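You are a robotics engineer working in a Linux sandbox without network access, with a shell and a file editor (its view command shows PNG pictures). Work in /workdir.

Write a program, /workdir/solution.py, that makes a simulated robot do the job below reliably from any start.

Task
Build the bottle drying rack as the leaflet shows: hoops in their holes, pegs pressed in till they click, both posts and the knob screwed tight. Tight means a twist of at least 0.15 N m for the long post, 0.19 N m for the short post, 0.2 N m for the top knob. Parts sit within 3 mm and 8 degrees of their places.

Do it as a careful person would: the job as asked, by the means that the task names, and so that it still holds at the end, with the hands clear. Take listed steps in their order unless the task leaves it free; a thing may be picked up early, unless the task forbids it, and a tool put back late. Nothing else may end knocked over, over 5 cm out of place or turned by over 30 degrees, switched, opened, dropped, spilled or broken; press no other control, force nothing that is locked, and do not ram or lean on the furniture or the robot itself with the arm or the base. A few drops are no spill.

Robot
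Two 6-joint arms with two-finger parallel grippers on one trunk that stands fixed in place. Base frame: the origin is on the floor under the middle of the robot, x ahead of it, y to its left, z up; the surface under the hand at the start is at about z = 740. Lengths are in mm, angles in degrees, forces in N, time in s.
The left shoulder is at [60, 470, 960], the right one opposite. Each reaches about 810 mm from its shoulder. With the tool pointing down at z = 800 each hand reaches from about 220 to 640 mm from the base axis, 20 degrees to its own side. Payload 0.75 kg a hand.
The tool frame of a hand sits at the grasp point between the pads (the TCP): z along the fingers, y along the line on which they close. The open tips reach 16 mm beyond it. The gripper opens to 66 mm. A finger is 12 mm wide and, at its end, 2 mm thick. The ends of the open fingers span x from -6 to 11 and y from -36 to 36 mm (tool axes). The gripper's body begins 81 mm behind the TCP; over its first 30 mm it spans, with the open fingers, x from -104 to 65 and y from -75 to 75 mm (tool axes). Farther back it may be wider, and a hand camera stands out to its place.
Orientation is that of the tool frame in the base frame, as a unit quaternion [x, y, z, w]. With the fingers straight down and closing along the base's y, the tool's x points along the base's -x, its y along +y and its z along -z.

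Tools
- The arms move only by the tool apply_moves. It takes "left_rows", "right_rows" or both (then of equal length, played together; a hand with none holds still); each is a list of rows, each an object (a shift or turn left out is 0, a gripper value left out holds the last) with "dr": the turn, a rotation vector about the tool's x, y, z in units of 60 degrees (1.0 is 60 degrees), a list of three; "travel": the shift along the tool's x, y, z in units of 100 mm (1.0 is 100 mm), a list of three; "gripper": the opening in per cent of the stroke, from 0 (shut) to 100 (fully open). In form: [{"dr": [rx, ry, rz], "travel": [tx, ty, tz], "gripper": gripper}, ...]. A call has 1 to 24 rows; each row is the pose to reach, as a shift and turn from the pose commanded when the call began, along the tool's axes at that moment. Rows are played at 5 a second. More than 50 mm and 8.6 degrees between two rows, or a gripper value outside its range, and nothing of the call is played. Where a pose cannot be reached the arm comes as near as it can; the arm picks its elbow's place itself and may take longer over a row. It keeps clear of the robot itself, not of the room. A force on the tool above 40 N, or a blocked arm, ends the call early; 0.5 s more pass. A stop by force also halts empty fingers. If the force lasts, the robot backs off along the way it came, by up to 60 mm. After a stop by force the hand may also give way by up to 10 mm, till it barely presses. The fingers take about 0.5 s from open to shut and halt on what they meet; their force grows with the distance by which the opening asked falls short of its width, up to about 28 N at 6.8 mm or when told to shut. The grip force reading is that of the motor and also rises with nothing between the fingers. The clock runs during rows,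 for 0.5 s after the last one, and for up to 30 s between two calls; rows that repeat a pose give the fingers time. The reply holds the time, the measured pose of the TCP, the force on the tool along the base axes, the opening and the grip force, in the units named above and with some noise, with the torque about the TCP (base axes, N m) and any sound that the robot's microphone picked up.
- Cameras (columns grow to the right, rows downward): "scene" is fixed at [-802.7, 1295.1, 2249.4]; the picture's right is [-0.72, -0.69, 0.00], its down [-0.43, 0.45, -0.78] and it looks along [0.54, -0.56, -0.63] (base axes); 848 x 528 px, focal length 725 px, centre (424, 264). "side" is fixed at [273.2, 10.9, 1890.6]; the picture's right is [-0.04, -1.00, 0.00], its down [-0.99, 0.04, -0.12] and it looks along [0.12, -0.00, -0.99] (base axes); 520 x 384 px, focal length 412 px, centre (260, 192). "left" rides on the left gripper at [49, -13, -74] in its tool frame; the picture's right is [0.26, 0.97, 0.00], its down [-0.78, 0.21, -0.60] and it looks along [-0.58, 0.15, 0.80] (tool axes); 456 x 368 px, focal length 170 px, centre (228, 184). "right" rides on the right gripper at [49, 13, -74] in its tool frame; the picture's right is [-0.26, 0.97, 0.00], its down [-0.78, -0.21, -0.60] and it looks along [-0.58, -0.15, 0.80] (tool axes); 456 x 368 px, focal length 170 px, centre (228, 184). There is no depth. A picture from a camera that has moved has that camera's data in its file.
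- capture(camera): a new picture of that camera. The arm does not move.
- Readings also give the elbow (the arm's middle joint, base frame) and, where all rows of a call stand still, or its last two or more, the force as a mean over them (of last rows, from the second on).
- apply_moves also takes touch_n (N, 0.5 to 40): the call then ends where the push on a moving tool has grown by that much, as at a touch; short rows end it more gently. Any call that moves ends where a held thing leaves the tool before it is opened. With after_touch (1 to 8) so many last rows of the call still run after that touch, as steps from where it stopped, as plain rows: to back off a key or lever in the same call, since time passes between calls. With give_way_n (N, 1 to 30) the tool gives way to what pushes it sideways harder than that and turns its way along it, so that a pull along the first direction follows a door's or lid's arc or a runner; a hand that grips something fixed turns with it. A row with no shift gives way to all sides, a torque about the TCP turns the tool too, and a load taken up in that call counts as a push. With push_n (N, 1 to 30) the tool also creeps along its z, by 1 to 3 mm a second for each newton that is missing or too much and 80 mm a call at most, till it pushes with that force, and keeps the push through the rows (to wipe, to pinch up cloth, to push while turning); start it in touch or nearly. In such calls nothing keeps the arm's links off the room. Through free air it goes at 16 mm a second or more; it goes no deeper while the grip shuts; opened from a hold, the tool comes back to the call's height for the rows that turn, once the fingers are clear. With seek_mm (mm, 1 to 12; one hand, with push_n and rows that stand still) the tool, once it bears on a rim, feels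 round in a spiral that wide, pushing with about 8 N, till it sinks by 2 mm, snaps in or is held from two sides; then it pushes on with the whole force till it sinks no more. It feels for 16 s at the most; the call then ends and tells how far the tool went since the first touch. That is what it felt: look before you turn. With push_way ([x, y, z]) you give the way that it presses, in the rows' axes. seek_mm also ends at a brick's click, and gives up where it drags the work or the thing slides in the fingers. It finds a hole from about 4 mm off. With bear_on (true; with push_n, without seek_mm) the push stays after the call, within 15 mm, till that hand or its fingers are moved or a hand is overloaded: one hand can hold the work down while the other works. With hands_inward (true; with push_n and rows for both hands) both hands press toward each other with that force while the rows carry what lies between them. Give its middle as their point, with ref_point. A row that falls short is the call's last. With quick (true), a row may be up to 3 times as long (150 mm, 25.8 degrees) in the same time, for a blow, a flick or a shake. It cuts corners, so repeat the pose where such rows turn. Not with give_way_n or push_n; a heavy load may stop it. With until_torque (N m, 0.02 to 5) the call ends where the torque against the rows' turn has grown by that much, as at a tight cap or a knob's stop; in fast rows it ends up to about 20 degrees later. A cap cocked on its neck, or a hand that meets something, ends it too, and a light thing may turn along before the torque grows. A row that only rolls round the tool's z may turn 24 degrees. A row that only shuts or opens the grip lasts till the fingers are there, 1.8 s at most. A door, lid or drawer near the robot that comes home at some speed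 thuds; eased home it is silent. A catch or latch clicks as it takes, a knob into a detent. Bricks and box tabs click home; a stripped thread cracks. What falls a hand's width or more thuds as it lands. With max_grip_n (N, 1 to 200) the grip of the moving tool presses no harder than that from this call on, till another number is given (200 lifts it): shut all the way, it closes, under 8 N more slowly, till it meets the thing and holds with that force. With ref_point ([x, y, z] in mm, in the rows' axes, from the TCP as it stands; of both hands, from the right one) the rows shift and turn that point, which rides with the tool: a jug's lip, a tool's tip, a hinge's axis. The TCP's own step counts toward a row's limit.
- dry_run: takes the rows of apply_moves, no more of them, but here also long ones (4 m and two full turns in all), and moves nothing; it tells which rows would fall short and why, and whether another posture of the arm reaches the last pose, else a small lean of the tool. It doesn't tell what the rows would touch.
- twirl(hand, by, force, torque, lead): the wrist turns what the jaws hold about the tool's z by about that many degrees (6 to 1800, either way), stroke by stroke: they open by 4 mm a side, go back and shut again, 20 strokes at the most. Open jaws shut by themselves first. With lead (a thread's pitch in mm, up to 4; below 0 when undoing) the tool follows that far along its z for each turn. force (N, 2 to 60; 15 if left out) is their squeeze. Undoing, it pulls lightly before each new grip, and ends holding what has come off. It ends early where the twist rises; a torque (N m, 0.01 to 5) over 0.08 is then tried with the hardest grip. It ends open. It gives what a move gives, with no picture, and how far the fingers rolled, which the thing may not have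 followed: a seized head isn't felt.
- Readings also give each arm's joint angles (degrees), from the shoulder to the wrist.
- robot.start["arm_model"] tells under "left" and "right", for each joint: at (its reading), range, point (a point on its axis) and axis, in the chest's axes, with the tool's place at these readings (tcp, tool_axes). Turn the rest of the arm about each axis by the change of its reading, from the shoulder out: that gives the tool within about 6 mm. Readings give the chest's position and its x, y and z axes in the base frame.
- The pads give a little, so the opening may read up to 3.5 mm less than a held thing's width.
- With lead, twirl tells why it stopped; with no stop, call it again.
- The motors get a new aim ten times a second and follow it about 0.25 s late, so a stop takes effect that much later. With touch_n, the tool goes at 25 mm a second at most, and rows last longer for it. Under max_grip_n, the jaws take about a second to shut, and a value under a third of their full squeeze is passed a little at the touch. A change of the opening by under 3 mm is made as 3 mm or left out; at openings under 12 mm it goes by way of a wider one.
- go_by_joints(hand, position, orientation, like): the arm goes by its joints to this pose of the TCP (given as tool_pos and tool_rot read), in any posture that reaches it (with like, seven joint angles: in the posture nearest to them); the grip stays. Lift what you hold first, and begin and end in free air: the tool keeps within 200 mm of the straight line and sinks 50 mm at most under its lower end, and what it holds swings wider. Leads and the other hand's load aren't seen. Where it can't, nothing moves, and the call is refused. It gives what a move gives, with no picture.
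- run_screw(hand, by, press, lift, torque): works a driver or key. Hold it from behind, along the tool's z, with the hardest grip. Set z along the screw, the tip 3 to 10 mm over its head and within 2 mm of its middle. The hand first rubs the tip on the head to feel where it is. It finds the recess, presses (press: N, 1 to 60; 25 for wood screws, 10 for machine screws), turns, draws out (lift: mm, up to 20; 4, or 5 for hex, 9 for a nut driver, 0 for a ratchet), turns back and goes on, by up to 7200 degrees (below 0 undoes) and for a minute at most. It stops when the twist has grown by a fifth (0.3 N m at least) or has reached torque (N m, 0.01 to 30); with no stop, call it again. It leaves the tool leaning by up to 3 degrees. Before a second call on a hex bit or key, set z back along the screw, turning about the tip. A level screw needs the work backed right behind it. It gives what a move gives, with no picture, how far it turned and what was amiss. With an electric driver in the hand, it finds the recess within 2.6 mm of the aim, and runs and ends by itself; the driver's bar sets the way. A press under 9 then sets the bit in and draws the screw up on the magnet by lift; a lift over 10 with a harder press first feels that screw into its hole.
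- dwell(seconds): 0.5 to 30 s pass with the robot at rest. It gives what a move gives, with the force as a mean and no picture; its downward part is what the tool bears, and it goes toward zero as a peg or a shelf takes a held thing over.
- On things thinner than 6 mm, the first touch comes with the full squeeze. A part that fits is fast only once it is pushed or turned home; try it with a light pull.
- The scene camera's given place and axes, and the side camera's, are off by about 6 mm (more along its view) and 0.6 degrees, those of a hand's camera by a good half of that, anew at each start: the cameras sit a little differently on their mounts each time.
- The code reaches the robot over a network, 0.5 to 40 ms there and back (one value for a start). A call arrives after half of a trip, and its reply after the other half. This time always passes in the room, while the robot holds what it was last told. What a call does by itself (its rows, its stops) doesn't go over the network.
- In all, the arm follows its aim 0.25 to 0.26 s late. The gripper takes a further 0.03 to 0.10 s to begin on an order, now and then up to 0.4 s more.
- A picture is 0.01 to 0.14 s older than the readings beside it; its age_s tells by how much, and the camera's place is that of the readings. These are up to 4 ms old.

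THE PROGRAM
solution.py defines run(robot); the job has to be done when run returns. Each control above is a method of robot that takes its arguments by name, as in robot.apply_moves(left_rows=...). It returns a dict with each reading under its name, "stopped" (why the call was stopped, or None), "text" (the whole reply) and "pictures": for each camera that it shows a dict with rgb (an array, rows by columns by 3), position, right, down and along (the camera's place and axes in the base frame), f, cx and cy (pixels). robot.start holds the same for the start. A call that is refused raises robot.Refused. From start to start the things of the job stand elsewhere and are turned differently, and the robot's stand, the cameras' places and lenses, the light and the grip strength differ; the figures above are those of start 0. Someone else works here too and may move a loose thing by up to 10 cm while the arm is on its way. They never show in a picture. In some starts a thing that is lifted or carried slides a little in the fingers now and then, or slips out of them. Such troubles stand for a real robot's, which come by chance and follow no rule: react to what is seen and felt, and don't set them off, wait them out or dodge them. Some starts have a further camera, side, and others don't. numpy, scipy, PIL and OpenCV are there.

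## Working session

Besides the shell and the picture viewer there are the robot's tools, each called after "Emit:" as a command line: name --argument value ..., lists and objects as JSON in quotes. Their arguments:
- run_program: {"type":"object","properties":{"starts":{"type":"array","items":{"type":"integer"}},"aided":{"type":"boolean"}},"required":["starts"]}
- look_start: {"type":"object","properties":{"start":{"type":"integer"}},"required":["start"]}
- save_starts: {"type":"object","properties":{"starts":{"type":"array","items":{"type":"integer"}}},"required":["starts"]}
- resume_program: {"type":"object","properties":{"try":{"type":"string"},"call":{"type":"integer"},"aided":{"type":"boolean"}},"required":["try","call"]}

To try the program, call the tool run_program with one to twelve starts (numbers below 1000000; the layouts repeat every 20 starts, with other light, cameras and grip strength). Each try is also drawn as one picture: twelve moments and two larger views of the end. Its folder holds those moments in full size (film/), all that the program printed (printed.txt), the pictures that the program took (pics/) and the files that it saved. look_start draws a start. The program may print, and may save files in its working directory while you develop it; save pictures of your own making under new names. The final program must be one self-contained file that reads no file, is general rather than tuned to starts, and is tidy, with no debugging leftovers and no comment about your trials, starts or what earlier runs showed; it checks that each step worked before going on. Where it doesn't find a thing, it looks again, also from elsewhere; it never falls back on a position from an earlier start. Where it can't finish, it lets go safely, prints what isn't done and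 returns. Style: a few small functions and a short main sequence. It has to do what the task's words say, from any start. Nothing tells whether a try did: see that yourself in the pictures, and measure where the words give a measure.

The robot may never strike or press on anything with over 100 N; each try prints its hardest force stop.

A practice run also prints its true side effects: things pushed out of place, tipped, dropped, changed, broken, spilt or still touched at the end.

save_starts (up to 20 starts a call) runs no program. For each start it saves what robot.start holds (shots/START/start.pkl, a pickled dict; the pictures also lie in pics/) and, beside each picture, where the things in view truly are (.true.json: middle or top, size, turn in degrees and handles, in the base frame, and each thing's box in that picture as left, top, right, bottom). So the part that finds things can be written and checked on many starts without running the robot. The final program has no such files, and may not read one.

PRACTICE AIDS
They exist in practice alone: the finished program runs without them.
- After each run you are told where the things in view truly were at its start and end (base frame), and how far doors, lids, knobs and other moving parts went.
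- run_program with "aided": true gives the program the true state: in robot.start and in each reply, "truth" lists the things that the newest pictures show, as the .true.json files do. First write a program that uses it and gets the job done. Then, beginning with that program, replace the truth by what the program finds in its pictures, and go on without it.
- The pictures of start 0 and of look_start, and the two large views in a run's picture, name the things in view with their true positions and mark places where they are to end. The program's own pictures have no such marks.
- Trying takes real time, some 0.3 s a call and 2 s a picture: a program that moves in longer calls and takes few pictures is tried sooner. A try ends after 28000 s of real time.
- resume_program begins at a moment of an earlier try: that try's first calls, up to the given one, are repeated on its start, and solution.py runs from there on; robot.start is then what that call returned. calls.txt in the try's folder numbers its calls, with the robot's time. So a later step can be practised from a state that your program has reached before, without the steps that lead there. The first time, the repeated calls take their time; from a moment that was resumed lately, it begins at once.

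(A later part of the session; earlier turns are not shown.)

Emit:
run_program --starts '[340,341,342,343,344,345,346,347,348,349]' --aided true

```text
start 340: the program ran to its end; ended at 1109 s after 667 calls; force stops 1, the hardest at 46 N; side effects: none; picture: runs/036_start340/film.png
truly, at the start (base frame, mm): rack base middle [428.0, 7.0, 755.0], turned -84.0 degrees; lid hoop middle [379.0, 458.0, 783.0], turned -109.0 degrees; lid hoop middle [356.0, 392.0, 783.0], turned -109.0 degrees; lid hoop middle [334.0, 326.0, 783.0], turned -109.0 degrees; yellow crown middle [385.0, -275.0, 761.0], turned -90.0 degrees; blue crown middle [417.0, -370.0, 761.0], turned 78.0 degrees; long green peg middle [535.0, 405.0, 817.0], turned -109.0 degrees; long green peg middle [512.0, 339.0, 817.0], turned -109.0 degrees; long green peg middle [490.0, 272.0, 817.0], turned -109.0 degrees; short orange peg middle [469.0, 428.0, 789.0], turned -109.0 degrees; short orange peg middle [446.0, 361.0, 789.0], turned -109.0 degrees; short orange peg middle [423.0, 295.0, 789.0], turned -109.0 degrees; long post middle [525.0, -245.0, 804.0], turned -90.0 degrees; short post middle [363.0, -500.0, 753.0], turned 149.0 degrees; top knob middle [465.0, -241.0, 761.0], turned 119.0 degrees; peg insert middle [423.0, 369.0, 749.0], turned -109.0 degrees
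truly, at the end (base frame, mm): rack base middle [412.0, 6.0, 755.0], turned -125.0 degrees; lid hoop middle [294.0, -82.0, 795.0], turned -125.0 degrees; lid hoop middle [340.0, -16.0, 795.0], turned -125.0 degrees; lid hoop middle [316.0, -49.0, 795.0], turned -125.0 degrees; yellow crown middle [385.0, -103.0, 868.0], turned -35.0 degrees; blue crown middle [385.0, -103.0, 937.0], turned 146.0 degrees; long green peg middle [462.0, -11.0, 829.0], turned -129.0 degrees; long green peg middle [536.0, 96.0, 829.0], turned -153.0 degrees; long green peg middle [499.0, 42.0, 829.0], turned -129.0 degrees; short orange peg middle [384.0, 44.0, 801.0], turned -156.0 degrees; short orange peg middle [459.0, 150.0, 801.0], turned -140.0 degrees; short orange peg middle [421.0, 97.0, 802.0], turned -123.0 degrees; long post middle [385.0, -103.0, 817.0], turned -1.0 degrees; short post middle [385.0, -103.0, 906.0], turned 22.0 degrees; top knob middle [385.0, -103.0, 951.0], turned -79.0 degrees; peg insert middle [422.0, 368.0, 749.0], turned -109.0 degrees
screw_on: the right arm stopped in row 1 (right hand): the force on the tool passed its limit at 46 N (the readings are from after the stop); the commanded pose is now the measured one

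start 341: the program ran to its end; ended at 1086 s after 643 calls; force stops 0; side effects: none; picture: runs/036_start341/film.png
truly, at the start (base frame, mm): rack base middle [565.0, 74.0, 755.0], turned -99.0 degrees; lid hoop middle [409.0, 486.0, 783.0], turned -85.0 degrees; lid hoop middle [415.0, 416.0, 783.0], turned -85.0 degrees; lid hoop middle [421.0, 347.0, 783.0], turned -85.0 degrees; yellow crown middle [467.0, -219.0, 761.0], turned 97.0 degrees; blue crown middle [455.0, -335.0, 761.0], turned -90.0 degrees; long green peg middle [574.0, 500.0, 817.0], turned -85.0 degrees; long green peg middle [579.0, 430.0, 817.0], turned -85.0 degrees; long green peg middle [585.0, 361.0, 817.0], turned -85.0 degrees; short orange peg middle [504.0, 494.0, 789.0], turned -85.0 degrees; short orange peg middle [510.0, 424.0, 789.0], turned -85.0 degrees; short orange peg middle [516.0, 355.0, 789.0], turned -85.0 degrees; long post middle [575.0, -195.0, 804.0], turned -90.0 degrees; short post middle [461.0, -446.0, 753.0], turned 126.0 degrees; top knob middle [536.0, -416.0, 756.0], turned -44.0 degrees; peg insert middle [485.0, 422.0, 749.0], turned -85.0 degrees
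truly, at the end (base frame, mm): rack base middle [373.0, 26.0, 755.0], turned -95.0 degrees; lid hoop middle [321.0, -30.0, 795.0], turned -95.0 degrees; lid hoop middle [318.0, -70.0, 795.0], turned -94.0 degrees; lid hoop middle [314.0, -110.0, 795.0], turned 86.0 degrees; yellow crown middle [405.0, -82.0, 868.0], turned 87.0 degrees; blue crown middle [404.0, -82.0, 937.0], turned -4.0 degrees; long green peg middle [434.0, 166.0, 829.0], turned -143.0 degrees; long green peg middle [429.0, 101.0, 829.0], turned -142.0 degrees; long green peg middle [424.0, 37.0, 829.0], turned -137.0 degrees; short orange peg middle [339.0, 174.0, 802.0], turned -138.0 degrees; short orange peg middle [334.0, 109.0, 801.0], turned -155.0 degrees; short orange peg middle [329.0, 44.0, 801.0], turned -136.0 degrees; long post middle [404.0, -82.0, 817.0], turned -8.0 degrees; short post middle [404.0, -82.0, 906.0], turned -73.0 degrees; top knob middle [404.0, -82.0, 951.0], turned 85.0 degrees; peg insert middle [478.0, 421.0, 749.0], turned -85.0 degrees

start 342: the program ran to its end; ended at 1032 s after 614 calls; force stops 0; side effects: none; picture: runs/036_start342/film.png
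truly, at the start (base frame, mm): rack base middle [426.0, -90.0, 755.0], turned -84.0 degrees; lid hoop middle [327.0, 353.0, 783.0], turned -91.0 degrees; lid hoop middle [326.0, 283.0, 783.0], turned -91.0 degrees; lid hoop middle [325.0, 213.0, 783.0], turned -91.0 degrees; yellow crown middle [372.0, -383.0, 761.0], turned 104.0 degrees; blue crown middle [388.0, -481.0, 761.0], turned 177.0 degrees; long green peg middle [492.0, 352.0, 817.0], turned -91.0 degrees; long green peg middle [491.0, 282.0, 817.0], turned -91.0 degrees; long green peg middle [490.0, 212.0, 817.0], turned -91.0 degrees; short orange peg middle [422.0, 352.0, 789.0], turned -91.0 degrees; short orange peg middle [421.0, 282.0, 789.0], turned -91.0 degrees; short orange peg middle [420.0, 212.0, 789.0], turned -91.0 degrees; long post middle [475.0, -345.0, 804.0], turned -90.0 degrees; short post middle [274.0, -130.0, 753.0], turned 99.0 degrees; top knob middle [417.0, -574.0, 756.0], turned 22.0 degrees; peg insert middle [396.0, 283.0, 749.0], turned -91.0 degrees
truly, at the end (base frame, mm): rack base middle [380.0, -41.0, 755.0], turned -129.0 degrees; lid hoop middle [306.0, -57.0, 795.0], turned -129.0 degrees; lid hoop middle [281.0, -88.0, 795.0], turned -129.0 degrees; lid hoop middle [255.0, -119.0, 795.0], turned -129.0 degrees; yellow crown middle [345.0, -147.0, 868.0], turned 142.0 degrees; blue crown middle [344.0, -147.0, 937.0], turned -130.0 degrees; long green peg middle [511.0, 39.0, 829.0], turned -115.0 degrees; long green peg middle [470.0, -11.0, 829.0], turned -132.0 degrees; long green peg middle [428.0, -61.0, 829.0], turned -129.0 degrees; short orange peg middle [437.0, 100.0, 801.0], turned -117.0 degrees; short orange peg middle [396.0, 50.0, 801.0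], turned -122.0 degrees; short orange peg middle [355.0, -1.0, 802.0], turned -121.0 degrees; long post middle [344.0, -147.0, 817.0], turned 21.0 degrees; short post middle [344.0, -147.0, 906.0], turned 0.0 degrees; top knob middle [344.0, -147.0, 951.0], turned 166.0 degrees; tree insert middle [391.0, -420.0, 744.0], turned -90.0 degrees

start 343: the program ran to its end; ended at 1278 s after 766 calls; force stops 0; side effects: none; picture: runs/036_start343/film.png
truly, at the start (base frame, mm): rack base middle [498.0, -58.0, 755.0], turned 92.0 degrees; lid hoop middle [342.0, 339.0, 783.0], turned -84.0 degrees; lid hoop middle [350.0, 269.0, 783.0], turned -84.0 degrees; lid hoop middle [358.0, 200.0, 783.0], turned -84.0 degrees; yellow crown middle [392.0, -361.0, 761.0], turned -43.0 degrees; blue crown middle [405.0, -485.0, 761.0], turned -90.0 degrees; long green peg middle [506.0, 357.0, 817.0], turned -84.0 degrees; long green peg middle [514.0, 288.0, 817.0], turned -84.0 degrees; long green peg middle [522.0, 218.0, 817.0], turned -84.0 degrees; short orange peg middle [437.0, 349.0, 789.0], turned -84.0 degrees; short orange peg middle [445.0, 280.0, 789.0], turned -84.0 degrees; short orange peg middle [453.0, 210.0, 789.0], turned -84.0 degrees; long post middle [525.0, -345.0, 804.0], turned -90.0 degrees; short post middle [326.0, -581.0, 753.0], turned -30.0 degrees; top knob middle [593.0, -281.0, 756.0], turned 116.0 degrees; peg insert middle [420.0, 277.0, 749.0], turned -84.0 degrees
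truly, at the end (base frame, mm): rack base middle [389.0, -50.0, 755.0], turned -98.0 degrees; lid hoop middle [325.0, -183.0, 795.0], turned 83.0 degrees; lid hoop middle [330.0, -143.0, 795.0], turned 83.0 degrees; lid hoop middle [335.0, -104.0, 795.0], turned 83.0 degrees; yellow crown middle [415.0, -160.0, 868.0], turned -6.0 degrees; blue crown middle [415.0, -160.0, 937.0], turned -5.0 degrees; long green peg middle [457.0, 87.0, 829.0], turned -142.0 degrees; long green peg middle [449.0, 22.0, 829.0], turned -128.0 degrees; long green peg middle [441.0, -42.0, 829.0], turned -131.0 degrees; short orange peg middle [363.0, 99.0, 801.0], turned -122.0 degrees; short orange peg middle [355.0, 35.0, 801.0], turned -106.0 degrees; short orange peg middle [346.0, -30.0, 801.0], turned -120.0 degrees; long post middle [415.0, -160.0, 817.0], turned 4.0 degrees; short post middle [415.0, -160.0, 906.0], turned 55.0 degrees; top knob middle [415.0, -160.0, 951.0], turned 165.0 degrees; tree insert middle [440.0, -420.0, 744.0], turned -90.0 degrees
straighten_hoops: the left hand is held up

start 344: the program ran to its end; ended at 985 s after 600 calls; force stops 0; side effects: none; picture: runs/036_start344/film.png
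truly, at the start (base frame, mm): rack base middle [382.0, 35.0, 755.0], turned -93.0 degrees; lid hoop middle [293.0, 451.0, 783.0], turned -88.0 degrees; lid hoop middle [295.0, 381.0, 783.0], turned -88.0 degrees; lid hoop middle [297.0, 311.0, 783.0], turned -88.0 degrees; yellow crown middle [335.0, -275.0, 761.0], turned -90.0 degrees; blue crown middle [355.0, -385.0, 761.0], turned -90.0 degrees; long green peg middle [458.0, 455.0, 817.0], turned -88.0 degrees; long green peg middle [460.0, 385.0, 817.0], turned -88.0 degrees; long green peg middle [462.0, 315.0, 817.0], turned -88.0 degrees; short orange peg middle [388.0, 453.0, 789.0], turned -88.0 degrees; short orange peg middle [390.0, 383.0, 789.0], turned -88.0 degrees; short orange peg middle [392.0, 313.0, 789.0], turned -88.0 degrees; long post middle [475.0, -245.0, 804.0], turned -90.0 degrees; short post middle [595.0, -288.0, 753.0], turned 132.0 degrees; top knob middle [361.0, -499.0, 756.0], turned 97.0 degrees; peg insert middle [365.0, 383.0, 749.0], turned -88.0 degrees
truly, at the end (base frame, mm): rack base middle [346.0, 51.0, 755.0], turned -100.0 degrees; lid hoop middle [289.0, 0.0, 795.0], turned -100.0 degrees; lid hoop middle [282.0, -40.0, 795.0], turned -100.0 degrees; lid hoop middle [276.0, -79.0, 795.0], turned -100.0 degrees; yellow crown middle [367.0, -60.0, 868.0], turned -9.0 degrees; blue crown middle [367.0, -60.0, 937.0], turned -9.0 degrees; long green peg middle [420.0, 185.0, 829.0], turned -96.0 degrees; long green peg middle [409.0, 121.0, 829.0], turned -94.0 degrees; long green peg middle [398.0, 57.0, 829.0], turned -124.0 degrees; short orange peg middle [327.0, 201.0, 802.0], turned -128.0 degrees; short orange peg middle [315.0, 138.0, 802.0], turned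 -126.0 degrees; short orange peg middle [304.0, 73.0, 801.0], turned -125.0 degrees; long post middle [367.0, -60.0, 817.0], turned 8.0 degrees; short post middle [367.0, -60.0, 906.0], turned 26.0 degrees; top knob middle [367.0, -60.0, 951.0], turned -73.0 degrees; peg insert middle [366.0, 382.0, 749.0], turned -88.0 degrees

start 345: the program ran to its end; ended at 1395 s after 867 calls; force stops 0; side effects: none; picture: runs/036_start345/film.png
truly, at the start (base frame, mm): rack base middle [464.0, -21.0, 755.0], turned -179.0 degrees; lid hoop middle [368.0, 347.0, 783.0], turned -103.0 degrees; lid hoop middle [352.0, 279.0, 783.0], turned -103.0 degrees; lid hoop middle [336.0, 210.0, 783.0], turned -103.0 degrees; yellow crown middle [404.0, -351.0, 761.0], turned -16.0 degrees; blue crown middle [449.0, -476.0, 761.0], turned 140.0 degrees; long green peg middle [528.0, 310.0, 817.0], turned -103.0 degrees; long green peg middle [513.0, 242.0, 817.0], turned -103.0 degrees; long green peg middle [497.0, 173.0, 817.0], turned -103.0 degrees; short orange peg middle [460.0, 326.0, 789.0], turned -103.0 degrees; short orange peg middle [444.0, 257.0, 789.0], turned -103.0 degrees; short orange peg middle [429.0, 189.0, 789.0], turned -103.0 degrees; long post middle [525.0, -345.0, 804.0], turned -90.0 degrees; short post middle [455.0, -615.0, 753.0], turned 123.0 degrees; top knob middle [610.0, -242.0, 756.0], turned -56.0 degrees; peg insert middle [420.0, 263.0, 749.0], turned -103.0 degrees
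truly, at the end (base frame, mm): rack base middle [367.0, -63.0, 755.0], turned -101.0 degrees; lid hoop middle [294.0, -191.0, 795.0], turned -101.0 degrees; lid hoop middle [302.0, -151.0, 795.0], turned -101.0 degrees; lid hoop middle [310.0, -112.0, 795.0], turned -101.0 degrees; yellow crown middle [385.0, -173.0, 868.0], turned 78.0 degrees; blue crown middle [385.0, -173.0, 937.0], turned -101.0 degrees; long green peg middle [444.0, 70.0, 829.0], turned -169.0 degrees; long green peg middle [432.0, 6.0, 829.0], turned -132.0 degrees; long green peg middle [419.0, -58.0, 829.0], turned -176.0 degrees; short orange peg middle [351.0, 88.0, 802.0], turned -146.0 degrees; short orange peg middle [339.0, 25.0, 801.0], turned -129.0 degrees; short orange peg middle [326.0, -39.0, 801.0], turned -144.0 degrees; long post middle [386.0, -173.0, 817.0], turned 2.0 degrees; short post middle [386.0, -173.0, 906.0], turned 2.0 degrees; top knob middle [386.0, -173.0, 951.0], turned 67.0 degrees; tree insert middle [440.0, -420.0, 744.0], turned -90.0 degrees
press_peg: the left hand is held up
press_peg: the green peg cannot be set as it is held
Not sure: the fingers slip on the top knob at 0.19 N m

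start 346: the program ran to its end; ended at 1104 s after 660 calls; force stops 0; side effects: none; picture: runs/036_start346/film.png
truly, at the start (base frame, mm): rack base middle [458.0, -32.0, 755.0], turned -63.0 degrees; lid hoop middle [363.0, 388.0, 783.0], turned -87.0 degrees; lid hoop middle [366.0, 318.0, 783.0], turned -87.0 degrees; lid hoop middle [370.0, 248.0, 783.0], turned -87.0 degrees; yellow crown middle [383.0, -329.0, 761.0], turned -90.0 degrees; blue crown middle [403.0, -439.0, 761.0], turned -90.0 degrees; long green peg middle [527.0, 396.0, 817.0], turned -87.0 degrees; long green peg middle [531.0, 327.0, 817.0], turned -87.0 degrees; long green peg middle [535.0, 257.0, 817.0], turned -87.0 degrees; short orange peg middle [457.0, 393.0, 789.0], turned -87.0 degrees; short orange peg middle [461.0, 323.0, 789.0], turned -87.0 degrees; short orange peg middle [465.0, 253.0, 789.0], turned -87.0 degrees; long post middle [523.0, -299.0, 804.0], turned -90.0 degrees; short post middle [523.0, -374.0, 784.0], turned -90.0 degrees; top knob middle [523.0, -449.0, 761.0], turned -90.0 degrees; peg insert middle [436.0, 322.0, 749.0], turned -87.0 degrees
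truly, at the end (base frame, mm): rack base middle [414.0, -16.0, 755.0], turned -127.0 degrees; lid hoop middle [341.0, -36.0, 795.0], turned -127.0 degrees; lid hoop middle [317.0, -68.0, 795.0], turned -127.0 degrees; lid hoop middle [293.0, -100.0, 795.0], turned -127.0 degrees; yellow crown middle [383.0, -124.0, 868.0], turned -121.0 degrees; blue crown middle [383.0, -125.0, 937.0], turned -30.0 degrees; long green peg middle [542.0, 69.0, 829.0], turned -112.0 degrees; long green peg middle [503.0, 17.0, 829.0], turned -127.0 degrees; long green peg middle [463.0, -34.0, 829.0], turned -124.0 degrees; short orange peg middle [466.0, 127.0, 801.0], turned -110.0 degrees; short orange peg middle [427.0, 75.0, 801.0], turned -131.0 degrees; short orange peg middle [388.0, 23.0, 801.0], turned -101.0 degrees; long post middle [383.0, -124.0, 817.0], turned 16.0 degrees; short post middle [383.0, -124.0, 906.0], turned 12.0 degrees; top knob middle [383.0, -124.0, 951.0], turned 103.0 degrees; tree insert middle [438.0, -374.0, 744.0], turned -90.0 degrees
set_hoop: the rack base is not where it was seen
set_crown: the yellow crown is not where it was seen

start 347: the program ran to its end; ended at 1172 s after 716 calls; force stops 0; side effects: none; picture: runs/036_start347/film.png
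truly, at the start (base frame, mm): rack base middle [494.0, -69.0, 755.0], turned -87.0 degrees; lid hoop middle [340.0, 354.0, 783.0], turned -83.0 degrees; lid hoop middle [348.0, 284.0, 783.0], turned -83.0 degrees; lid hoop middle [356.0, 215.0, 783.0], turned -83.0 degrees; yellow crown middle [385.0, -375.0, 761.0], turned -90.0 degrees; blue crown middle [405.0, -485.0, 761.0], turned -90.0 degrees; long green peg middle [503.0, 374.0, 817.0], turned -83.0 degrees; long green peg middle [512.0, 304.0, 817.0], turned -83.0 degrees; long green peg middle [520.0, 235.0, 817.0], turned -83.0 degrees; short orange peg middle [434.0, 365.0, 789.0], turned -83.0 degrees; short orange peg middle [442.0, 296.0, 789.0], turned -83.0 degrees; short orange peg middle [451.0, 226.0, 789.0], turned -83.0 degrees; long post middle [525.0, -345.0, 804.0], turned -90.0 degrees; short post middle [317.0, -163.0, 753.0], turned -160.0 degrees; top knob middle [336.0, -565.0, 756.0], turned 84.0 degrees; peg insert middle [417.0, 293.0, 749.0], turned -83.0 degrees
truly, at the end (base frame, mm): rack base middle [376.0, -49.0, 755.0], turned -100.0 degrees; lid hoop middle [319.0, -100.0, 795.0], turned -100.0 degrees; lid hoop middle [312.0, -139.0, 795.0], turned -100.0 degrees; lid hoop middle [305.0, -179.0, 795.0], turned -100.0 degrees; yellow crown middle [396.0, -159.0, 868.0], turned -10.0 degrees; blue crown middle [396.0, -160.0, 937.0], turned -9.0 degrees; long green peg middle [451.0, 84.0, 829.0], turned -101.0 degrees; long green peg middle [439.0, 20.0, 829.0], turned -129.0 degrees; long green peg middle [428.0, -44.0, 829.0], turned -125.0 degrees; short orange peg middle [357.0, 101.0, 801.0], turned -131.0 degrees; short orange peg middle [346.0, 37.0, 802.0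], turned -131.0 degrees; short orange peg middle [334.0, -27.0, 802.0], turned -104.0 degrees; long post middle [396.0, -160.0, 817.0], turned 16.0 degrees; short post middle [396.0, -160.0, 906.0], turned 63.0 degrees; top knob middle [396.0, -160.0, 951.0], turned -13.0 degrees; tree insert middle [440.0, -420.0, 744.0], turned -90.0 degrees

start 348: the program ran to its end; ended at 1286 s after 779 calls; force stops 0; side effects: none; picture: runs/036_start348/film.png
truly, at the start (base frame, mm): rack base middle [508.0, -130.0, 755.0], turned -89.0 degrees; lid hoop middle [401.0, 290.0, 783.0], turned -95.0 degrees; lid hoop middle [395.0, 220.0, 783.0], turned -95.0 degrees; lid hoop middle [388.0, 150.0, 783.0], turned -95.0 degrees; yellow crown middle [435.0, -425.0, 761.0], turned -90.0 degrees; blue crown middle [455.0, -535.0, 761.0], turned -90.0 degrees; long green peg middle [566.0, 275.0, 817.0], turned -95.0 degrees; long green peg middle [559.0, 205.0, 817.0], turned -95.0 degrees; long green peg middle [553.0, 135.0, 817.0], turned -95.0 degrees; short orange peg middle [496.0, 281.0, 789.0], turned -95.0 degrees; short orange peg middle [489.0, 211.0, 789.0], turned -95.0 degrees; short orange peg middle [483.0, 142.0, 789.0], turned -95.0 degrees; long post middle [575.0, -395.0, 804.0], turned -90.0 degrees; short post middle [711.0, -376.0, 753.0], turned 24.0 degrees; top knob middle [366.0, -256.0, 756.0], turned -148.0 degrees; red tape gun middle [504.0, 719.0, 769.0], turned 10.0 degrees
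truly, at the end (base frame, mm): rack base middle [385.0, -89.0, 755.0], turned -93.0 degrees; lid hoop middle [332.0, -226.0, 795.0], turned -93.0 degrees; lid hoop middle [334.0, -186.0, 795.0], turned -93.0 degrees; lid hoop middle [336.0, -146.0, 795.0], turned -93.0 degrees; yellow crown middle [420.0, -196.0, 868.0], turned -93.0 degrees; blue crown middle [420.0, -195.0, 937.0], turned -92.0 degrees; long green peg middle [443.0, 53.0, 829.0], turned -124.0 degrees; long green peg middle [440.0, -12.0, 829.0], turned -107.0 degrees; long green peg middle [436.0, -76.0, 829.0], turned -144.0 degrees; short orange peg middle [348.0, 58.0, 802.0], turned -135.0 degrees; short orange peg middle [344.0, -6.0, 802.0], turned -134.0 degrees; short orange peg middle [341.0, -71.0, 801.0], turned -113.0 degrees; long post middle [420.0, -196.0, 817.0], turned 10.0 degrees; short post middle [420.0, -196.0, 906.0], turned 151.0 degrees; top knob middle [420.0, -196.0, 951.0], turned 12.0 degrees; tree insert middle [493.0, -473.0, 744.0], turned -91.0 degrees
screw_on: the right arm stopped in row 10 (right hand): the held thing left the tool; the commanded pose is now the measured one

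start 349: the program ran to its end; ended at 1106 s after 665 calls; force stops 0; side effects: none; picture: runs/036_start349/film.png
truly, at the start (base frame, mm): rack base middle [434.0, -87.0, 755.0], turned -93.0 degrees; lid hoop middle [377.0, 351.0, 783.0], turned -94.0 degrees; lid hoop middle [372.0, 281.0, 783.0], turned -94.0 degrees; lid hoop middle [367.0, 212.0, 783.0], turned -94.0 degrees; yellow crown middle [384.0, -366.0, 761.0], turned -89.0 degrees; blue crown middle [403.0, -473.0, 761.0], turned -88.0 degrees; long green peg middle [541.0, 339.0, 817.0], turned -94.0 degrees; long green peg middle [536.0, 270.0, 817.0], turned -94.0 degrees; long green peg middle [531.0, 200.0, 817.0], turned -94.0 degrees; short orange peg middle [471.0, 344.0, 789.0], turned -94.0 degrees; short orange peg middle [466.0, 275.0, 789.0], turned -94.0 degrees; short orange peg middle [461.0, 205.0, 789.0], turned -94.0 degrees; long post middle [523.0, -334.0, 804.0], turned -89.0 degrees; short post middle [462.0, -490.0, 758.0], turned 126.0 degrees; top knob middle [471.0, -611.0, 756.0], turned 138.0 degrees; peg insert middle [441.0, 276.0, 749.0], turned -94.0 degrees
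truly, at the end (base frame, mm): rack base middle [379.0, -36.0, 755.0], turned -101.0 degrees; lid hoop middle [321.0, -86.0, 795.0], turned -101.0 degrees; lid hoop middle [314.0, -125.0, 795.0], turned 79.0 degrees; lid hoop middle [306.0, -165.0, 795.0], turned 79.0 degrees; yellow crown middle [398.0, -146.0, 868.0], turned -9.0 degrees; blue crown middle [398.0, -147.0, 937.0], turned -11.0 degrees; long green peg middle [455.0, 97.0, 829.0], turned -143.0 degrees; long green peg middle [443.0, 33.0, 829.0], turned -130.0 degrees; long green peg middle [431.0, -31.0, 829.0], turned -138.0 degrees; short orange peg middle [362.0, 115.0, 802.0], turned -131.0 degrees; short orange peg middle [350.0, 51.0, 801.0], turned -106.0 degrees; short orange peg middle [337.0, -13.0, 801.0], turned -126.0 degrees; long post middle [398.0, -147.0, 817.0], turned 2.0 degrees; short post middle [398.0, -147.0, 906.0], turned 97.0 degrees; top knob middle [398.0, -147.0, 951.0], turned -19.0 degrees; tree insert middle [439.0, -410.0, 744.0], turned -89.0 degrees
set_crown: the blue crown is not where it was seen
```

```bash
cd /workdir; grep -n "TROUBLE" runs/036_start346/log.txt; n=$(grep -n "yellow crown" runs/036_start346/log.txt | head -1 | cut -d: -f1); sed -n "$n,\$p" runs/036_start346/log.txt | cut -c1-170 | grep -v "grip ('tips'" | head -120
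```

```text
21:  97   201   TROUBLE in drag the rack base is not where it was seen
255: 390   665   TROUBLE in pick the yellow crown is not where it was seen
 388   660   pick ('right', 'yellow crown', array([ 381. , -331.7,  746. ,   -0.1,    0.9]), 'tilt 0', array([ 2.,  0., 18.]))
 390   665    glance yellow crown 0.02/228 d[-3.6  4.8 -0.2  0.5]
 390   665   TROUBLE in pick the yellow crown is not where it was seen
 390   665  recover 1
 422   718    hunt -> ('yellow crown', '0.54', array([ 450., -333.,  746.,    0.,    1.]), [([452.0, -331.0, 761.0], -90.0, 0)]) 
 422   718    hunt -> ('yellow crown', '0.54', array([ 450., -333.,  746.,    0.,    1.]), [([452.0, -331.0, 761.0], -90.0, 0)]) 
 422   718   locate_parts -> [] base [ 417.1   -3.5  740.7 -124.6    0.3] cpu9
 422   718  recover -> ok cpu10
 422   718   pick ('right', 'yellow crown', array([ 450.3, -333.5,  745.9,   90.2,    1.5]), 'tilt 0', array([ 2.,  0., 18.]))
 424   732    glance yellow crown 0.85/215 d[ 1.7  0.4 -1.3  0.4]
 426   734    glance yellow crown 0.83/458 d[ 0.1 -0.3  0.2  0.3]
 429   740   pick -> F [ 0.1 -0.3 -2.3] T 0.04 open 29.6 
 429   740   pecks yellow crown
 431   744   glance rack base 0.81/298 d[ 0.4 -0.1  0.1  0.1]
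 431   744   check_grip -> ('yellow crown 0.90/208 d[ 0.1 -0.1 -0.9  0.3]', 'slid', array([-0. , -0.1, -0.9]), '0') 
 433   746   glance rack base 0.85/313 d[ 0.2 -0.  -0.   0.1]
 433   746   check_grip -> ('yellow crown 0.92/207 d[-0.  -0.  -0.   0.1]', 'slid', array([-0.,  0., -0.]), '0') 
 434   747   push foot [ 0.5  0.7 25.2]
 435   748   push -> foot [-0.4 -0.5 19.1]F [1.1 0.5 0.9] T -0.03 open 29.6 
 436   749   press -> 4 foot [-0.4 -0.7 12.4]F [-1.3 -2.1  0.6] T 0.03 open 29.6 
 436   749   push foot [-0.4 -0.7 12.4]
 437   751   push -> foot [ 0.1 -0.4 -1.2]F [-0.8 -0.6  7.5] T 0.04 open 29.6 
 441   755   glance rack base 0.85/367 d[-0.   0.1  0.1  0.1]
 441   755   misfit -> ('yellow crown', np.float64(105.0), (array([-0.1, -0.4, -1.7,  0.6,  0.8,  0.1]), 'mid -0.0'), '0.93/219', [('y', 3.0)]) 
 441   755  set_crown -> ok 
 441   755  screw_on short post
 441   755    pick ('right', 'short post', array([ 521.6, -377.7,  743.8,    2.5,    0.1]), 'tilt 0', array([ 0.,  0., 47.]))
 443   760     glance short post 0.89/89 d[ 0.1 -0.2  0.9  0.5]
 445   762     glance short post 0.88/192 d[ 0.1  0.2 -0.1  0.3]
 450   770    pick -> F [ 0.9 -0.7 -2.1] T 0.06 open 24.6 
 450   770    pecks short post
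 453   777    glance rack base 0.82/339 d[-0.8 -0.2 -0.1  0.2]
 453   777    check_grip -> ('short post 0.94/91 d[-0.8  1.4  1.2  0.8]', 'slid', array([1.6, 0. , 1.2]), '1') 
 455   779    glance rack base 0.83/335 d[ 0.5  0.  -0.1  0.2]
 455   779    check_grip -> ('short post 0.93/89 d[-0.  -0.3 -0.5  0.5]', 'slid', array([-0.2,  0.2, -0.5]), '1') 
 457   782    push foot [-0.3 -0.4 13. ]
 458   783    push -> foot [-0.4  0.   5.9]F [ 2.5 -0.2  1.8] T 0.02 open 24.6 
 459   784    press -> 4 foot [-0.3  0.1  5.7]F [4.1 3.6 5.3] T 0.04 open 24.6 
 461   792    play -> ('foot [-1.2  0.3  4.5]', 'F [-4.1 -3.6  2.2] T 0.07 open 24.6') 
 462   792    play -> ('foot [-1.1  0.3  4.5]', 'F [-4.9 -4.7  0.1] T 0.05 open 24.6') 
 463   792     seen_height -> -0.5 
 464   794     play -> ('foot [-1.8 -0.5  6.6]', 'F [-0.2  0.6 -8.5] T 0.04 open 24.6') 
 465   794     seen_height -> -2.3 
 466   795     play -> ('foot [-1.7 -1.2  4.6]', 'F [2.2 1.7 0.6] T 0.02 open 24.6') 
 466   795    is_fast -> True 
 466   795    let_go ('foot [-1.7 -1.2  4.6]', 'F [2.2 1.7 0.6] T 0.02 open 24.6')
 467   796     play -> ('foot [-1.7 -1.2  4.7]', 'F [1.4 2.6 1.1] T 0.04 open 24.6') 
 469   799   start_thread -> ok 
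 472   806    glance rack base 0.79/416 d[-1.6 -1.7  0.   0.3]
 476   815    roll -> 290 False q6 136 F [1.4 1.  2.7] T 0.07 open 24.8 
 480   821   stroke -> 0.00 
 482   823    glance rack base 0.79/405 d[0.  0.  0.1 0. ]
 486   832    roll -> 290 False q6 135 F [0.2 0.3 3.3] T 0.09 open 24.7 
 490   837   stroke -> 0.00 
 492   840    glance rack base 0.79/415 d[ 0.5 -1.2  0.1  0.2]
 496   848      !! [] stopped in row 13 (right hand): the torque grew by the amount asked; the commanded pose is now the measured one
 496   848    roll -> 290 True q6 134 F [-0.2 -0.8 -0.5] T -0.25 open 24.5 
 497   850    move -> step q6 138 F [-1.5 -1.4 -1. ] T 0.32 open 24.5 
 498   851    move -> step q6 142 F [0.6 0.3 1.1] T 0.31 open 24.6 
 499   852    move -> step q6 148 F [0.4 0.7 1.3] T 0.25 open 24.6 
 500   853    move -> step q6 153 F [0.5 0.  2.3] T 0.25 open 24.5 
 501   854    move -> step q6 158 F [2.  0.2 1. ] T 0.32 open 24.4 
 502   855    move -> step q6 162 F [0.  0.1 0.9] T 0.34 open 24.5 
 503   856    move -> step q6 168 F [1.7 1.5 1. ] T 0.30 open 24.6 
 507   863   stroke -> 0.25 
 509   865    glance rack base 0.78/403 d[ 0.1 -0.3 -0.   0.2]
 513   871      !! [] stopped in row 2 (right hand): the torque grew by the amount asked; the commanded pose is now the measured one
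 513   871    roll -> 290 True q6 -150 F [-0.1 -0.1  2.8] T -0.29 open 24.5 
 514   873    move -> step q6 -147 F [-1.  -0.3 -1.5] T 0.26 open 24.4 
 515   874    move -> step q6 -142 F [0.5 1.  3.3] T 0.28 open 24.4 
 516   875    move -> step q6 -138 F [2.1 0.5 5.4] T 0.33 open 24.4 
 517   876    move -> step q6 -133 F [0.5 0.4 1.2] T 0.32 open 24.5 
 518   877    move -> step q6 -127 F [1.3 1.3 1.9] T 0.33 open 24.6 
 519   878    move -> step q6 -123 F [2.  1.3 1.7] T 0.29 open 24.6 
 520   879    move -> step q6 -118 F [-0.9  1.4 -3.2] T 0.20 open 24.5 
 521   880    move -> step q6 -112 F [0.7 1.4 1.1] T 0.20 open 24.4 
 525   886   stroke -> 0.16 
 526   886  screw_on -> ([([390.0, -112.0, 906.0], 9.0, 0)], [('y', 1.0)], [([417.0, -3.0, 755.0], -125.0, 0)]) 
 526   886   pick ('right', 'blue crown', array([ 401.4, -442.9,  745. ,    0.2,    0.8]), 'tilt 0', array([ 2.,  0., 18.]))
 529   893    glance blue crown 0.94/167 d[ 0.7  0.4 -0.2  0.6]
 531   895    glance blue crown 0.97/362 d[ 0.1 -0.  -0.2  0.5]
 534   900   pick -> F [ 0.6  0.7 -2. ] T -0.02 open 31.0 
 534   900   pecks blue crown
 536   905   glance rack base 0.75/358 d[-0.2  0.1  0.1  0. ]
 536   905   check_grip -> ('blue crown 0.84/148 d[ 0.6  0.4 -1.7  1.1]', 'slid', array([ 0.7, -0.3, -1.7]), '1') 
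 538   906   glance rack base 0.75/360 d[-0.3  0.1  0.1  0.1]
 538   906   check_grip -> ('blue crown 0.84/149 d[ 0.1 -0.  -0.1  0. ]', 'slid', array([ 0. , -0.1, -0.1]), '0') 
 539   908   push foot [-0.1 -0.2 27.9]
 540   909   push -> foot [ 0.5 -0.5 21. ]F [1.  1.2 2.4] T 0.02 open 31.0 
 541   910   press -> 4 foot [ 0.5 -0.2 16.8]F [1.8 1.  1.7] T -0.04 open 31.0 
 541   910   push foot [ 0.5 -0.2 16.8]
 542   913   push -> foot [ 0.8  0.1 -0.5]F [0.5 1.  2. ] T 0.04 open 31.0 
 546   917   glance rack base 0.74/414 d[ 0.1 -0.3  0.2  0. ]
 546   917   misfit -> ('blue crown', np.float64(105.00000000000003), (array([ 0.7, -0.2, -2.4,  0.1,  0.5,  0.3]), 'mid 0.8'), '0.95/170', [('y', 1.0), ('b', 2.0)]) 
 546   917  set_crown -> ok 
 546   917  screw_on top knob
 546   917    pick ('right', 'top knob', array([ 521.2, -452.7,  744.1,    4.7,    0.1]), 'tilt 0', array([ 0.,  0., 29.]))
 549   924     glance top knob 0.97/61 d[0.8 0.  0.2 0.8]
 551   926     glance top knob 0.96/126 d[ 0.2 -0.  -0.9  2.3]
 554   931    pick -> F [ 1.  -0.8 -3. ] T 0.00 open 31.1 
 554   931    pecks top knob
 557   939    glance rack base 0.67/391 d[-0.6  0.1 -0.1  0.2]
 557   939    check_grip -> ('top knob 0.21/43 d[-0.1  0.4  0.1  1.2]', 'slid', array([ 0.3, -0. ,  0.9]), '0') 
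 559   944    glance rack base 0.73/367 d[ 0.4 -0.1 -0.   0.1]
 559   944    check_grip -> ('top knob 0.80/49 d[ 0.4 -0.9  0.7  1. ]', 'slid', array([-0.9,  0.1,  0.7]), '1') 
 561   946    push foot [ 0.3 -1.  11.5]
 562   947    push -> foot [ 0.5 -0.1  9.4]F [2.6 0.5 9.4] T 0.05 open 31.1 
 563   948    press -> 4 foot [ 0.4 -0.4  9.3]F [ 0.5 -0.5  7.4] T -0.06 open 31.1 
 565   956    play -> ('foot [-0.3  0.   8.3]', 'F [-0.2 -0.5  1.9] T 0.09 open 31.1') 
 566   957    play -> ('foot [-0.4  0.1  8.3]', 'F [-0.8 -1.1 -0.1] T 0.08 open 31.1') 
 567   957     seen_height -> 0.0 
 568   958     play -> ('foot [-2.  -1.7 13.3]', 'F [-1.5 -0.7 -8.7] T -0.02 open 31.1') 
 569   958     seen_height -> -4.8 
 570   959     play -> ('foot [ 0.9 -5.2  8.3]', 'F [2.3 2.6 0.3] T 0.04 open 31.1') 
 570   959    is_fast -> True 
 570   959    let_go ('foot [ 0.9 -5.2  8.3]', 'F [2.3 2.6 0.3] T 0.04 open 31.1')
 571   960     play -> ('foot [ 0.4 -5.6  8.3]', 'F [ 1.4  0.4 -5. ] T 0.00 open 31.1') 
 573   964   start_thread -> ok 
 576   971    glance rack base 0.72/466 d[-0.6 -6.5  0.1  0.2]
 581   981    roll -> 290 False q6 135 F [ 0.4  1.4 -0.2] T 0.07 open 29.6 
```

```bash
cd /workdir; grep -n "stroke ->" runs/036_start345/log.txt | cut -c1-200; n=$(grep -n "TROUBLE" runs/036_start340/log.txt | head -1 | cut -d: -f1); sed -n "$((n-14)),$((n+10))p" runs/036_start340/log.txt | cut -c1-200; ls dev/*.py | tr '\n' ' '
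```

```text
311: 487   820   stroke -> 0.00 
315: 498   838   stroke -> 0.00 
328: 516   863   stroke -> 0.19 
341: 535   888   stroke -> 0.22 
407: 614  1020   stroke -> 0.00 
411: 624  1037   stroke -> 0.00 
422: 640  1061   stroke -> 0.18 
435: 658  1084   stroke -> 0.17 
448: 677  1108   stroke -> 0.23 
495: 745  1220   stroke -> 0.00 
499: 755  1237   stroke -> 0.00 
503: 765  1253   stroke -> 0.00 
507: 776  1271   stroke -> 0.00 
511: 786  1287   stroke -> 0.00 
524: 804  1310   stroke -> 0.19 
537: 824  1336   stroke -> 0.19 
550: 843  1360   stroke -> 0.17 
563: 861  1383   stroke -> 0.17 
 374   637   press -> 4 foot [-0.6 -0.3 15.2]F [-3.9 -2.4 -0.1] T -0.04 open 30.7 
 374   637   push foot [-0.6 -0.3 15.2]
 375   639   push -> foot [ 1.1 -0.1 -0.5]F [-0.7  0.8  7.1] T 0.06 open 30.7 
 379   643   glance rack base 0.85/362 d[-0.  -0.  -0.1  0.1]
 379   643   misfit -> ('yellow crown', np.float64(104.99999999999997), (array([ 0. , -0.9, -0.4,  0.7,  0.7, -0.6]), 'mid 0.1'), '0.96/225', [('y', 1.0)]) 
 379   643  set_crown -> ok 
 379   643  screw_on short post
 379   643    plan -> none 
 379   643     pick ('right', 'short post', array([ 406.1, -520.3,  754.1,  175.2,   88.8]), 'tilt 64', array([ 0.,  0., 47.]))
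 382   651      glance short post 0.95/132 d[-0.8 -1.3  0.4  1.7]
 382   651      other_way_round -> ('short post', 20, False, [320, 123, 102, 205, 51, 33]) 
 384   653      glance short post 0.93/281 d[0.4 0.2 0.1 4.7]
 386   656      grip ('tips', array([743.8, 746.9]))
 387   657        !! [] stopped in row 1 (right hand): the force on the tool passed its limit at 46 N (the readings are from after the stop); the commanded pose is now the measured one
 387   657       TROUBLE in move the right arm stopped in row 1 (right hand): the force on the tool passed its limit at 46 N (the readings are from after the stop); the commanded pose is now the measu
 387   657  recover 1
 422   722    other_way_round -> ('short post', 0, False, [268, 276, 141, 170, 59, 170]) 
 422   722   locate_parts -> [('short post', array([ 400., -532.,  754.,   64.,   90.]))] base [ 432.7   10.4  740.  -121.     0.2] 
 422   722  recover -> ok cpu4
 422   722  screw_on short post
 422   722    plan -> none 
 422   722     pick ('right', 'short post', array([ 400.2, -531.8,  754.1, -124.4,   89.6]), 'tilt 64', array([-4.,  0., 49.]))
 424   728      glance short post 0.89/129 d[-0.2 -0.8  0.1  1.2]
 424   728      other_way_round -> ('short post', 20, False, [284, 90, 63, 196, 48, 50]) 
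 426   730      glance short post 0.86/274 d[-0.   0.   0.1  1.2]
dev/build.py dev/dims.py dev/ds.py dev/e.py dev/ed.py dev/g0.py dev/g1.py dev/g2.py dev/g3.py dev/g4.py dev/g5.py dev/g6.py dev/g7.py dev/g8.py dev/head0.py dev/hooks.py dev/k0.py dev/k1.py dev/k2.py dev/k3.py dev/k4.py dev/k5.py dev/lib.py dev/lint.py dev/mk.py dev/mont.py dev/o1.py dev/o10.py dev/o11.py dev/o12.py dev/o13.py dev/o2.py dev/o3.py dev/o4.py dev/o5.py dev/o6.py dev/o7.py dev/o8.py dev/o9.py dev/off.py dev/p0.py dev/p1.py dev/p2.py dev/p2x.py dev/p2y.py dev/p2z.py dev/p3.py dev/p3x.py dev/p4.py dev/p4x.py dev/p4y.py dev/p5.py dev/pk.py dev/q.py dev/q1.py dev/q2.py dev/q3.py dev/q4.py dev/q5.py dev/rp.py dev/rs.py dev/s1.py dev/s2.py dev/s3.py dev/solution_032.py dev/st.py dev/summ.py dev/sv.py dev/t.py dev/t0.py dev/t1.py dev/t2.py dev/t3.py dev/t4.py dev/t5.py dev/t6.py dev/t7.py dev/t_a1.py dev/t_e1.py dev/t_e2.py dev/t_e3.py dev/t_e4.py dev/t_k1.py dev/t_m1.py dev/t_m2.py dev/t_q.py dev/t_servo.py dev/t_servo2.py dev/t_survey.py dev/top.py dev/tq.py dev/v0.py dev/v1.py dev/v10.py dev/v11.py dev/v2.py dev/v3.py dev/v4.py dev/v5.py dev/v6.py dev/v7.py dev/v8.py dev/v9.py dev/w1.py dev/w2.py dev/w3.py dev/w4.py dev/w5.py dev/w6.py dev/w7.py dev/x1.py dev/x10.py dev/x11.py dev/x12.py dev/x13.py dev/x14.py dev/x15.py dev/x16.py dev/x17.py dev/x18.py dev/x19.py dev/x2.py dev/x3.py dev/x4.py dev/x5.py dev/x6.py dev/x7.py dev/x8.py dev/x9.py 
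```

```bash
cd /workdir; awk '$1>=581' runs/036_start346/log.txt | cut -c1-170 | grep -v "grip ('tips'" | grep -v "move ->" | head -60; echo; awk '$1>=790 && $1<=862' runs/036_start345/log.txt | cut -c1-120 | grep -v "grip ('tips'"
```

```text
 581   981    roll -> 290 False q6 135 F [ 0.4  1.4 -0.2] T 0.07 open 29.6 
 585   986   stroke -> 0.00 
 587   988    glance rack base 0.75/456 d[-0.8 -0.9 -0.   0.4]
 591   997    roll -> 290 False q6 136 F [ 1.5 -0.7  0.6] T 0.03 open 29.6 
 595  1003   stroke -> 0.00 
 597  1005    glance rack base 0.74/451 d[-0.7 -0.3  0.   0.1]
 601  1014    roll -> 290 False q6 135 F [1.3 0.5 6.2] T 0.11 open 30.5 
 605  1020   stroke -> 0.00 
 607  1021    glance rack base 0.73/452 d[0.5 0.  0.  0.1]
 611  1030    roll -> 290 False q6 134 F [0.6 2.1 6.7] T 0.07 open 30.5 
 615  1036   stroke -> 0.00 
 617  1038    glance rack base 0.73/455 d[ 0.4 -0.6 -0.   0.2]
 621  1047    roll -> 290 False q6 135 F [-0.3  1.5  2.2] T 0.07 open 30.7 
 625  1053   stroke -> 0.00 
 627  1054    glance rack base 0.75/457 d[ 0.3 -0.4  0.   0.1]
 631  1061      !! [] stopped in row 5 (right hand): the torque grew by the amount asked; the commanded pose is now the measured one
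 631  1061    roll -> 290 True q6 -97 F [ 0.3 -0.4 -0.8] T -0.30 open 30.6 
 643  1075   stroke -> 0.22 
 645  1077    glance rack base 0.72/451 d[-0.4 -0.1  0.   0.1]
 649  1083      !! [] stopped in row 2 (right hand): the torque grew by the amount asked; the commanded pose is now the measured one
 649  1083    roll -> 290 True q6 -151 F [ 1.1  1.9 -2.3] T -0.27 open 29.0 
 654  1091   stroke -> 0.25 
 655  1091  screw_on -> ([([383.0, -124.0, 951.0], 103.0, 0)], [('y', 6.0), ('b', 7.0)], [([414.0, -16.0, 755.0], -127.0, 0)]) cpu5
 657  1094   glance rack base 0.57/616 d[-0.2 -3.8  0.1  1. ]
 659  1098   glance rack base 0.79/507 d[-1.6 -0.7 -0.1  0.3]
 659  1098   misfit -> ('hoop', np.float64(100.00000000000003), (array([ 0.1, -0.2, -0.7, -0.9, -0.2,  0.4]), 'mid -0.1'), '0.76/78', [0, 0, 0]) 
 659  1098   misfit -> ('hoop', np.float64(140.0), (array([ 0. , -0. , -0.9, -0.7,  0.1, -0.4]), 'mid 0.1'), '0.80/64', [0, 0, 0]) 
 659  1098   misfit -> ('hoop', np.float64(60.00000000000003), (array([ 0.1,  0.3, -1. , -0.2,  0.3,  0.6]), 'mid 0.4'), '0.71/80', [0, 0, 0]) 
 659  1098  straighten_hoops -> ok 
 660  1104  END

 792  1296      !! [] stopped in row 6 (right hand): the torque grew by the amount asked; the commanded pose is now the 
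 792  1296    roll -> 290 True q6 -71 F [-0.1  0.6  1.1] T -0.23 open 30.7 
 793  1297    move -> step q6 -69 F [ 1.5  0.9 -0.1] T 0.24 open 30.4 
 794  1298    move -> step q6 -64 F [ 1.1  0.  -1.5] T 0.31 open 30.4 
 795  1299    move -> step q6 -59 F [ 2.1 -0.1  0.8] T 0.39 open 30.4 
 796  1300    move -> step q6 -54 F [-0.7 -3.5 -0.8] T 0.40 open 30.7 
 797  1302    move -> step q6 -49 F [ 0.8 -1.8  3.2] T 0.34 open 31.0 
 798  1303    move -> step q6 -44 F [-1.5 -2.9  2.8] T 0.24 open 30.7 
 799  1304    move -> step q6 -39 F [-2.9 -5.3  2.6] T 0.37 open 30.4 
 800  1305    move -> step q6 -34 F [-1.  -2.   4.1] T 0.17 open 30.7 
 804  1310   stroke -> 0.19 
 806  1312    glance rack base 0.75/432 d[ 0.3 -0.1 -0.1  0.5]
 812  1321      !! [] stopped in row 2 (right hand): the torque grew by the amount asked; the commanded pose is now the 
 812  1321    roll -> 290 True q6 -147 F [-0.5  0.5  0.9] T -0.23 open 30.4 
 813  1322    move -> step q6 -144 F [0.7 0.1 2.2] T 0.22 open 30.4 
 814  1323    move -> step q6 -139 F [2.2 1.3 2.8] T 0.30 open 30.4 
 815  1324    move -> step q6 -134 F [1.  1.  1.5] T 0.29 open 30.4 
 816  1326    move -> step q6 -129 F [ 0.4 -1.1  0.3] T 0.32 open 30.4 
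 817  1327    move -> step q6 -124 F [ 1.8  0.  -0.2] T 0.41 open 30.7 
 818  1328    move -> step q6 -119 F [ 2.6 -1.2 -0.9] T 0.32 open 31.0 
 819  1329    move -> step q6 -113 F [3.4 1.8 1.9] T 0.21 open 30.7 
 820  1330    move -> step q6 -109 F [1.3 0.7 0.3] T 0.24 open 30.4 
 824  1336   stroke -> 0.19 
 826  1338    glance rack base 0.70/429 d[-1.6 -0.8 -0.   0.5]
 831  1345      !! [] stopped in row 2 (right hand): the torque grew by the amount asked; the commanded pose is now the 
 831  1345    roll -> 290 True q6 -145 F [-0.1  1.   3.1] T -0.21 open 30.4 
 832  1346    move -> step q6 -142 F [1.6 0.3 1.8] T 0.25 open 30.4 
 833  1348    move -> step q6 -137 F [2.  1.7 3.4] T 0.30 open 30.4 
 834  1349    move -> step q6 -132 F [-1.2  0.1  0.1] T 0.29 open 30.4 
 835  1350    move -> step q6 -127 F [ 0.4 -0.4  0.7] T 0.33 open 30.4 
 836  1351    move -> step q6 -122 F [-1.5 -2.5  0.1] T 0.40 open 30.7 
 837  1352    move -> step q6 -117 F [ 0.7 -1.1 -0.1] T 0.30 open 31.0 
 838  1353    move -> step q6 -112 F [ 0.9 -1.8  0.1] T 0.17 open 30.7 
 839  1354    move -> step q6 -107 F [ 2.5 -1.6  0. ] T 0.25 open 30.4 
 843  1360   stroke -> 0.17 
 845  1362    glance rack base 0.69/427 d[-0.7 -0.1  0.1  0.4]
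 849  1368      !! [] stopped in row 2 (right hand): the torque grew by the amount asked; the commanded pose is now the 
 849  1368    roll -> 290 True q6 -145 F [-1.3 -0.9  2.7] T -0.18 open 30.7 
 850  1369    move -> step q6 -142 F [-0.4  0.3 -0.7] T 0.24 open 30.4 
 851  1370    move -> step q6 -137 F [0.8 1.4 0.8] T 0.24 open 30.4 
 852  1372    move -> step q6 -133 F [-0.1  0.5  0.5] T 0.30 open 30.4 
 853  1373    move -> step q6 -127 F [1.5 0.9 1.1] T 0.35 open 30.4 
 854  1374    move -> step q6 -122 F [1.1 1.2 1.2] T 0.40 open 30.7 
 855  1375    move -> step q6 -117 F [ 1.5 -0.5  0.4] T 0.36 open 31.0 
 856  1376    move -> step q6 -112 F [1.6 2.4 2.3] T 0.22 open 31.0 
 857  1377    move -> step q6 -107 F [ 0.2 -0.2  0.2] T 0.14 open 30.7 
 861  1383   stroke -> 0.17 
 862  1383  screw_on -> ([([386.0, -173.0, 951.0], 67.0, 0)], [('y', -1.0), ('b', 0.0)], [([367.0, -63.0, 755.0], -101.0
```

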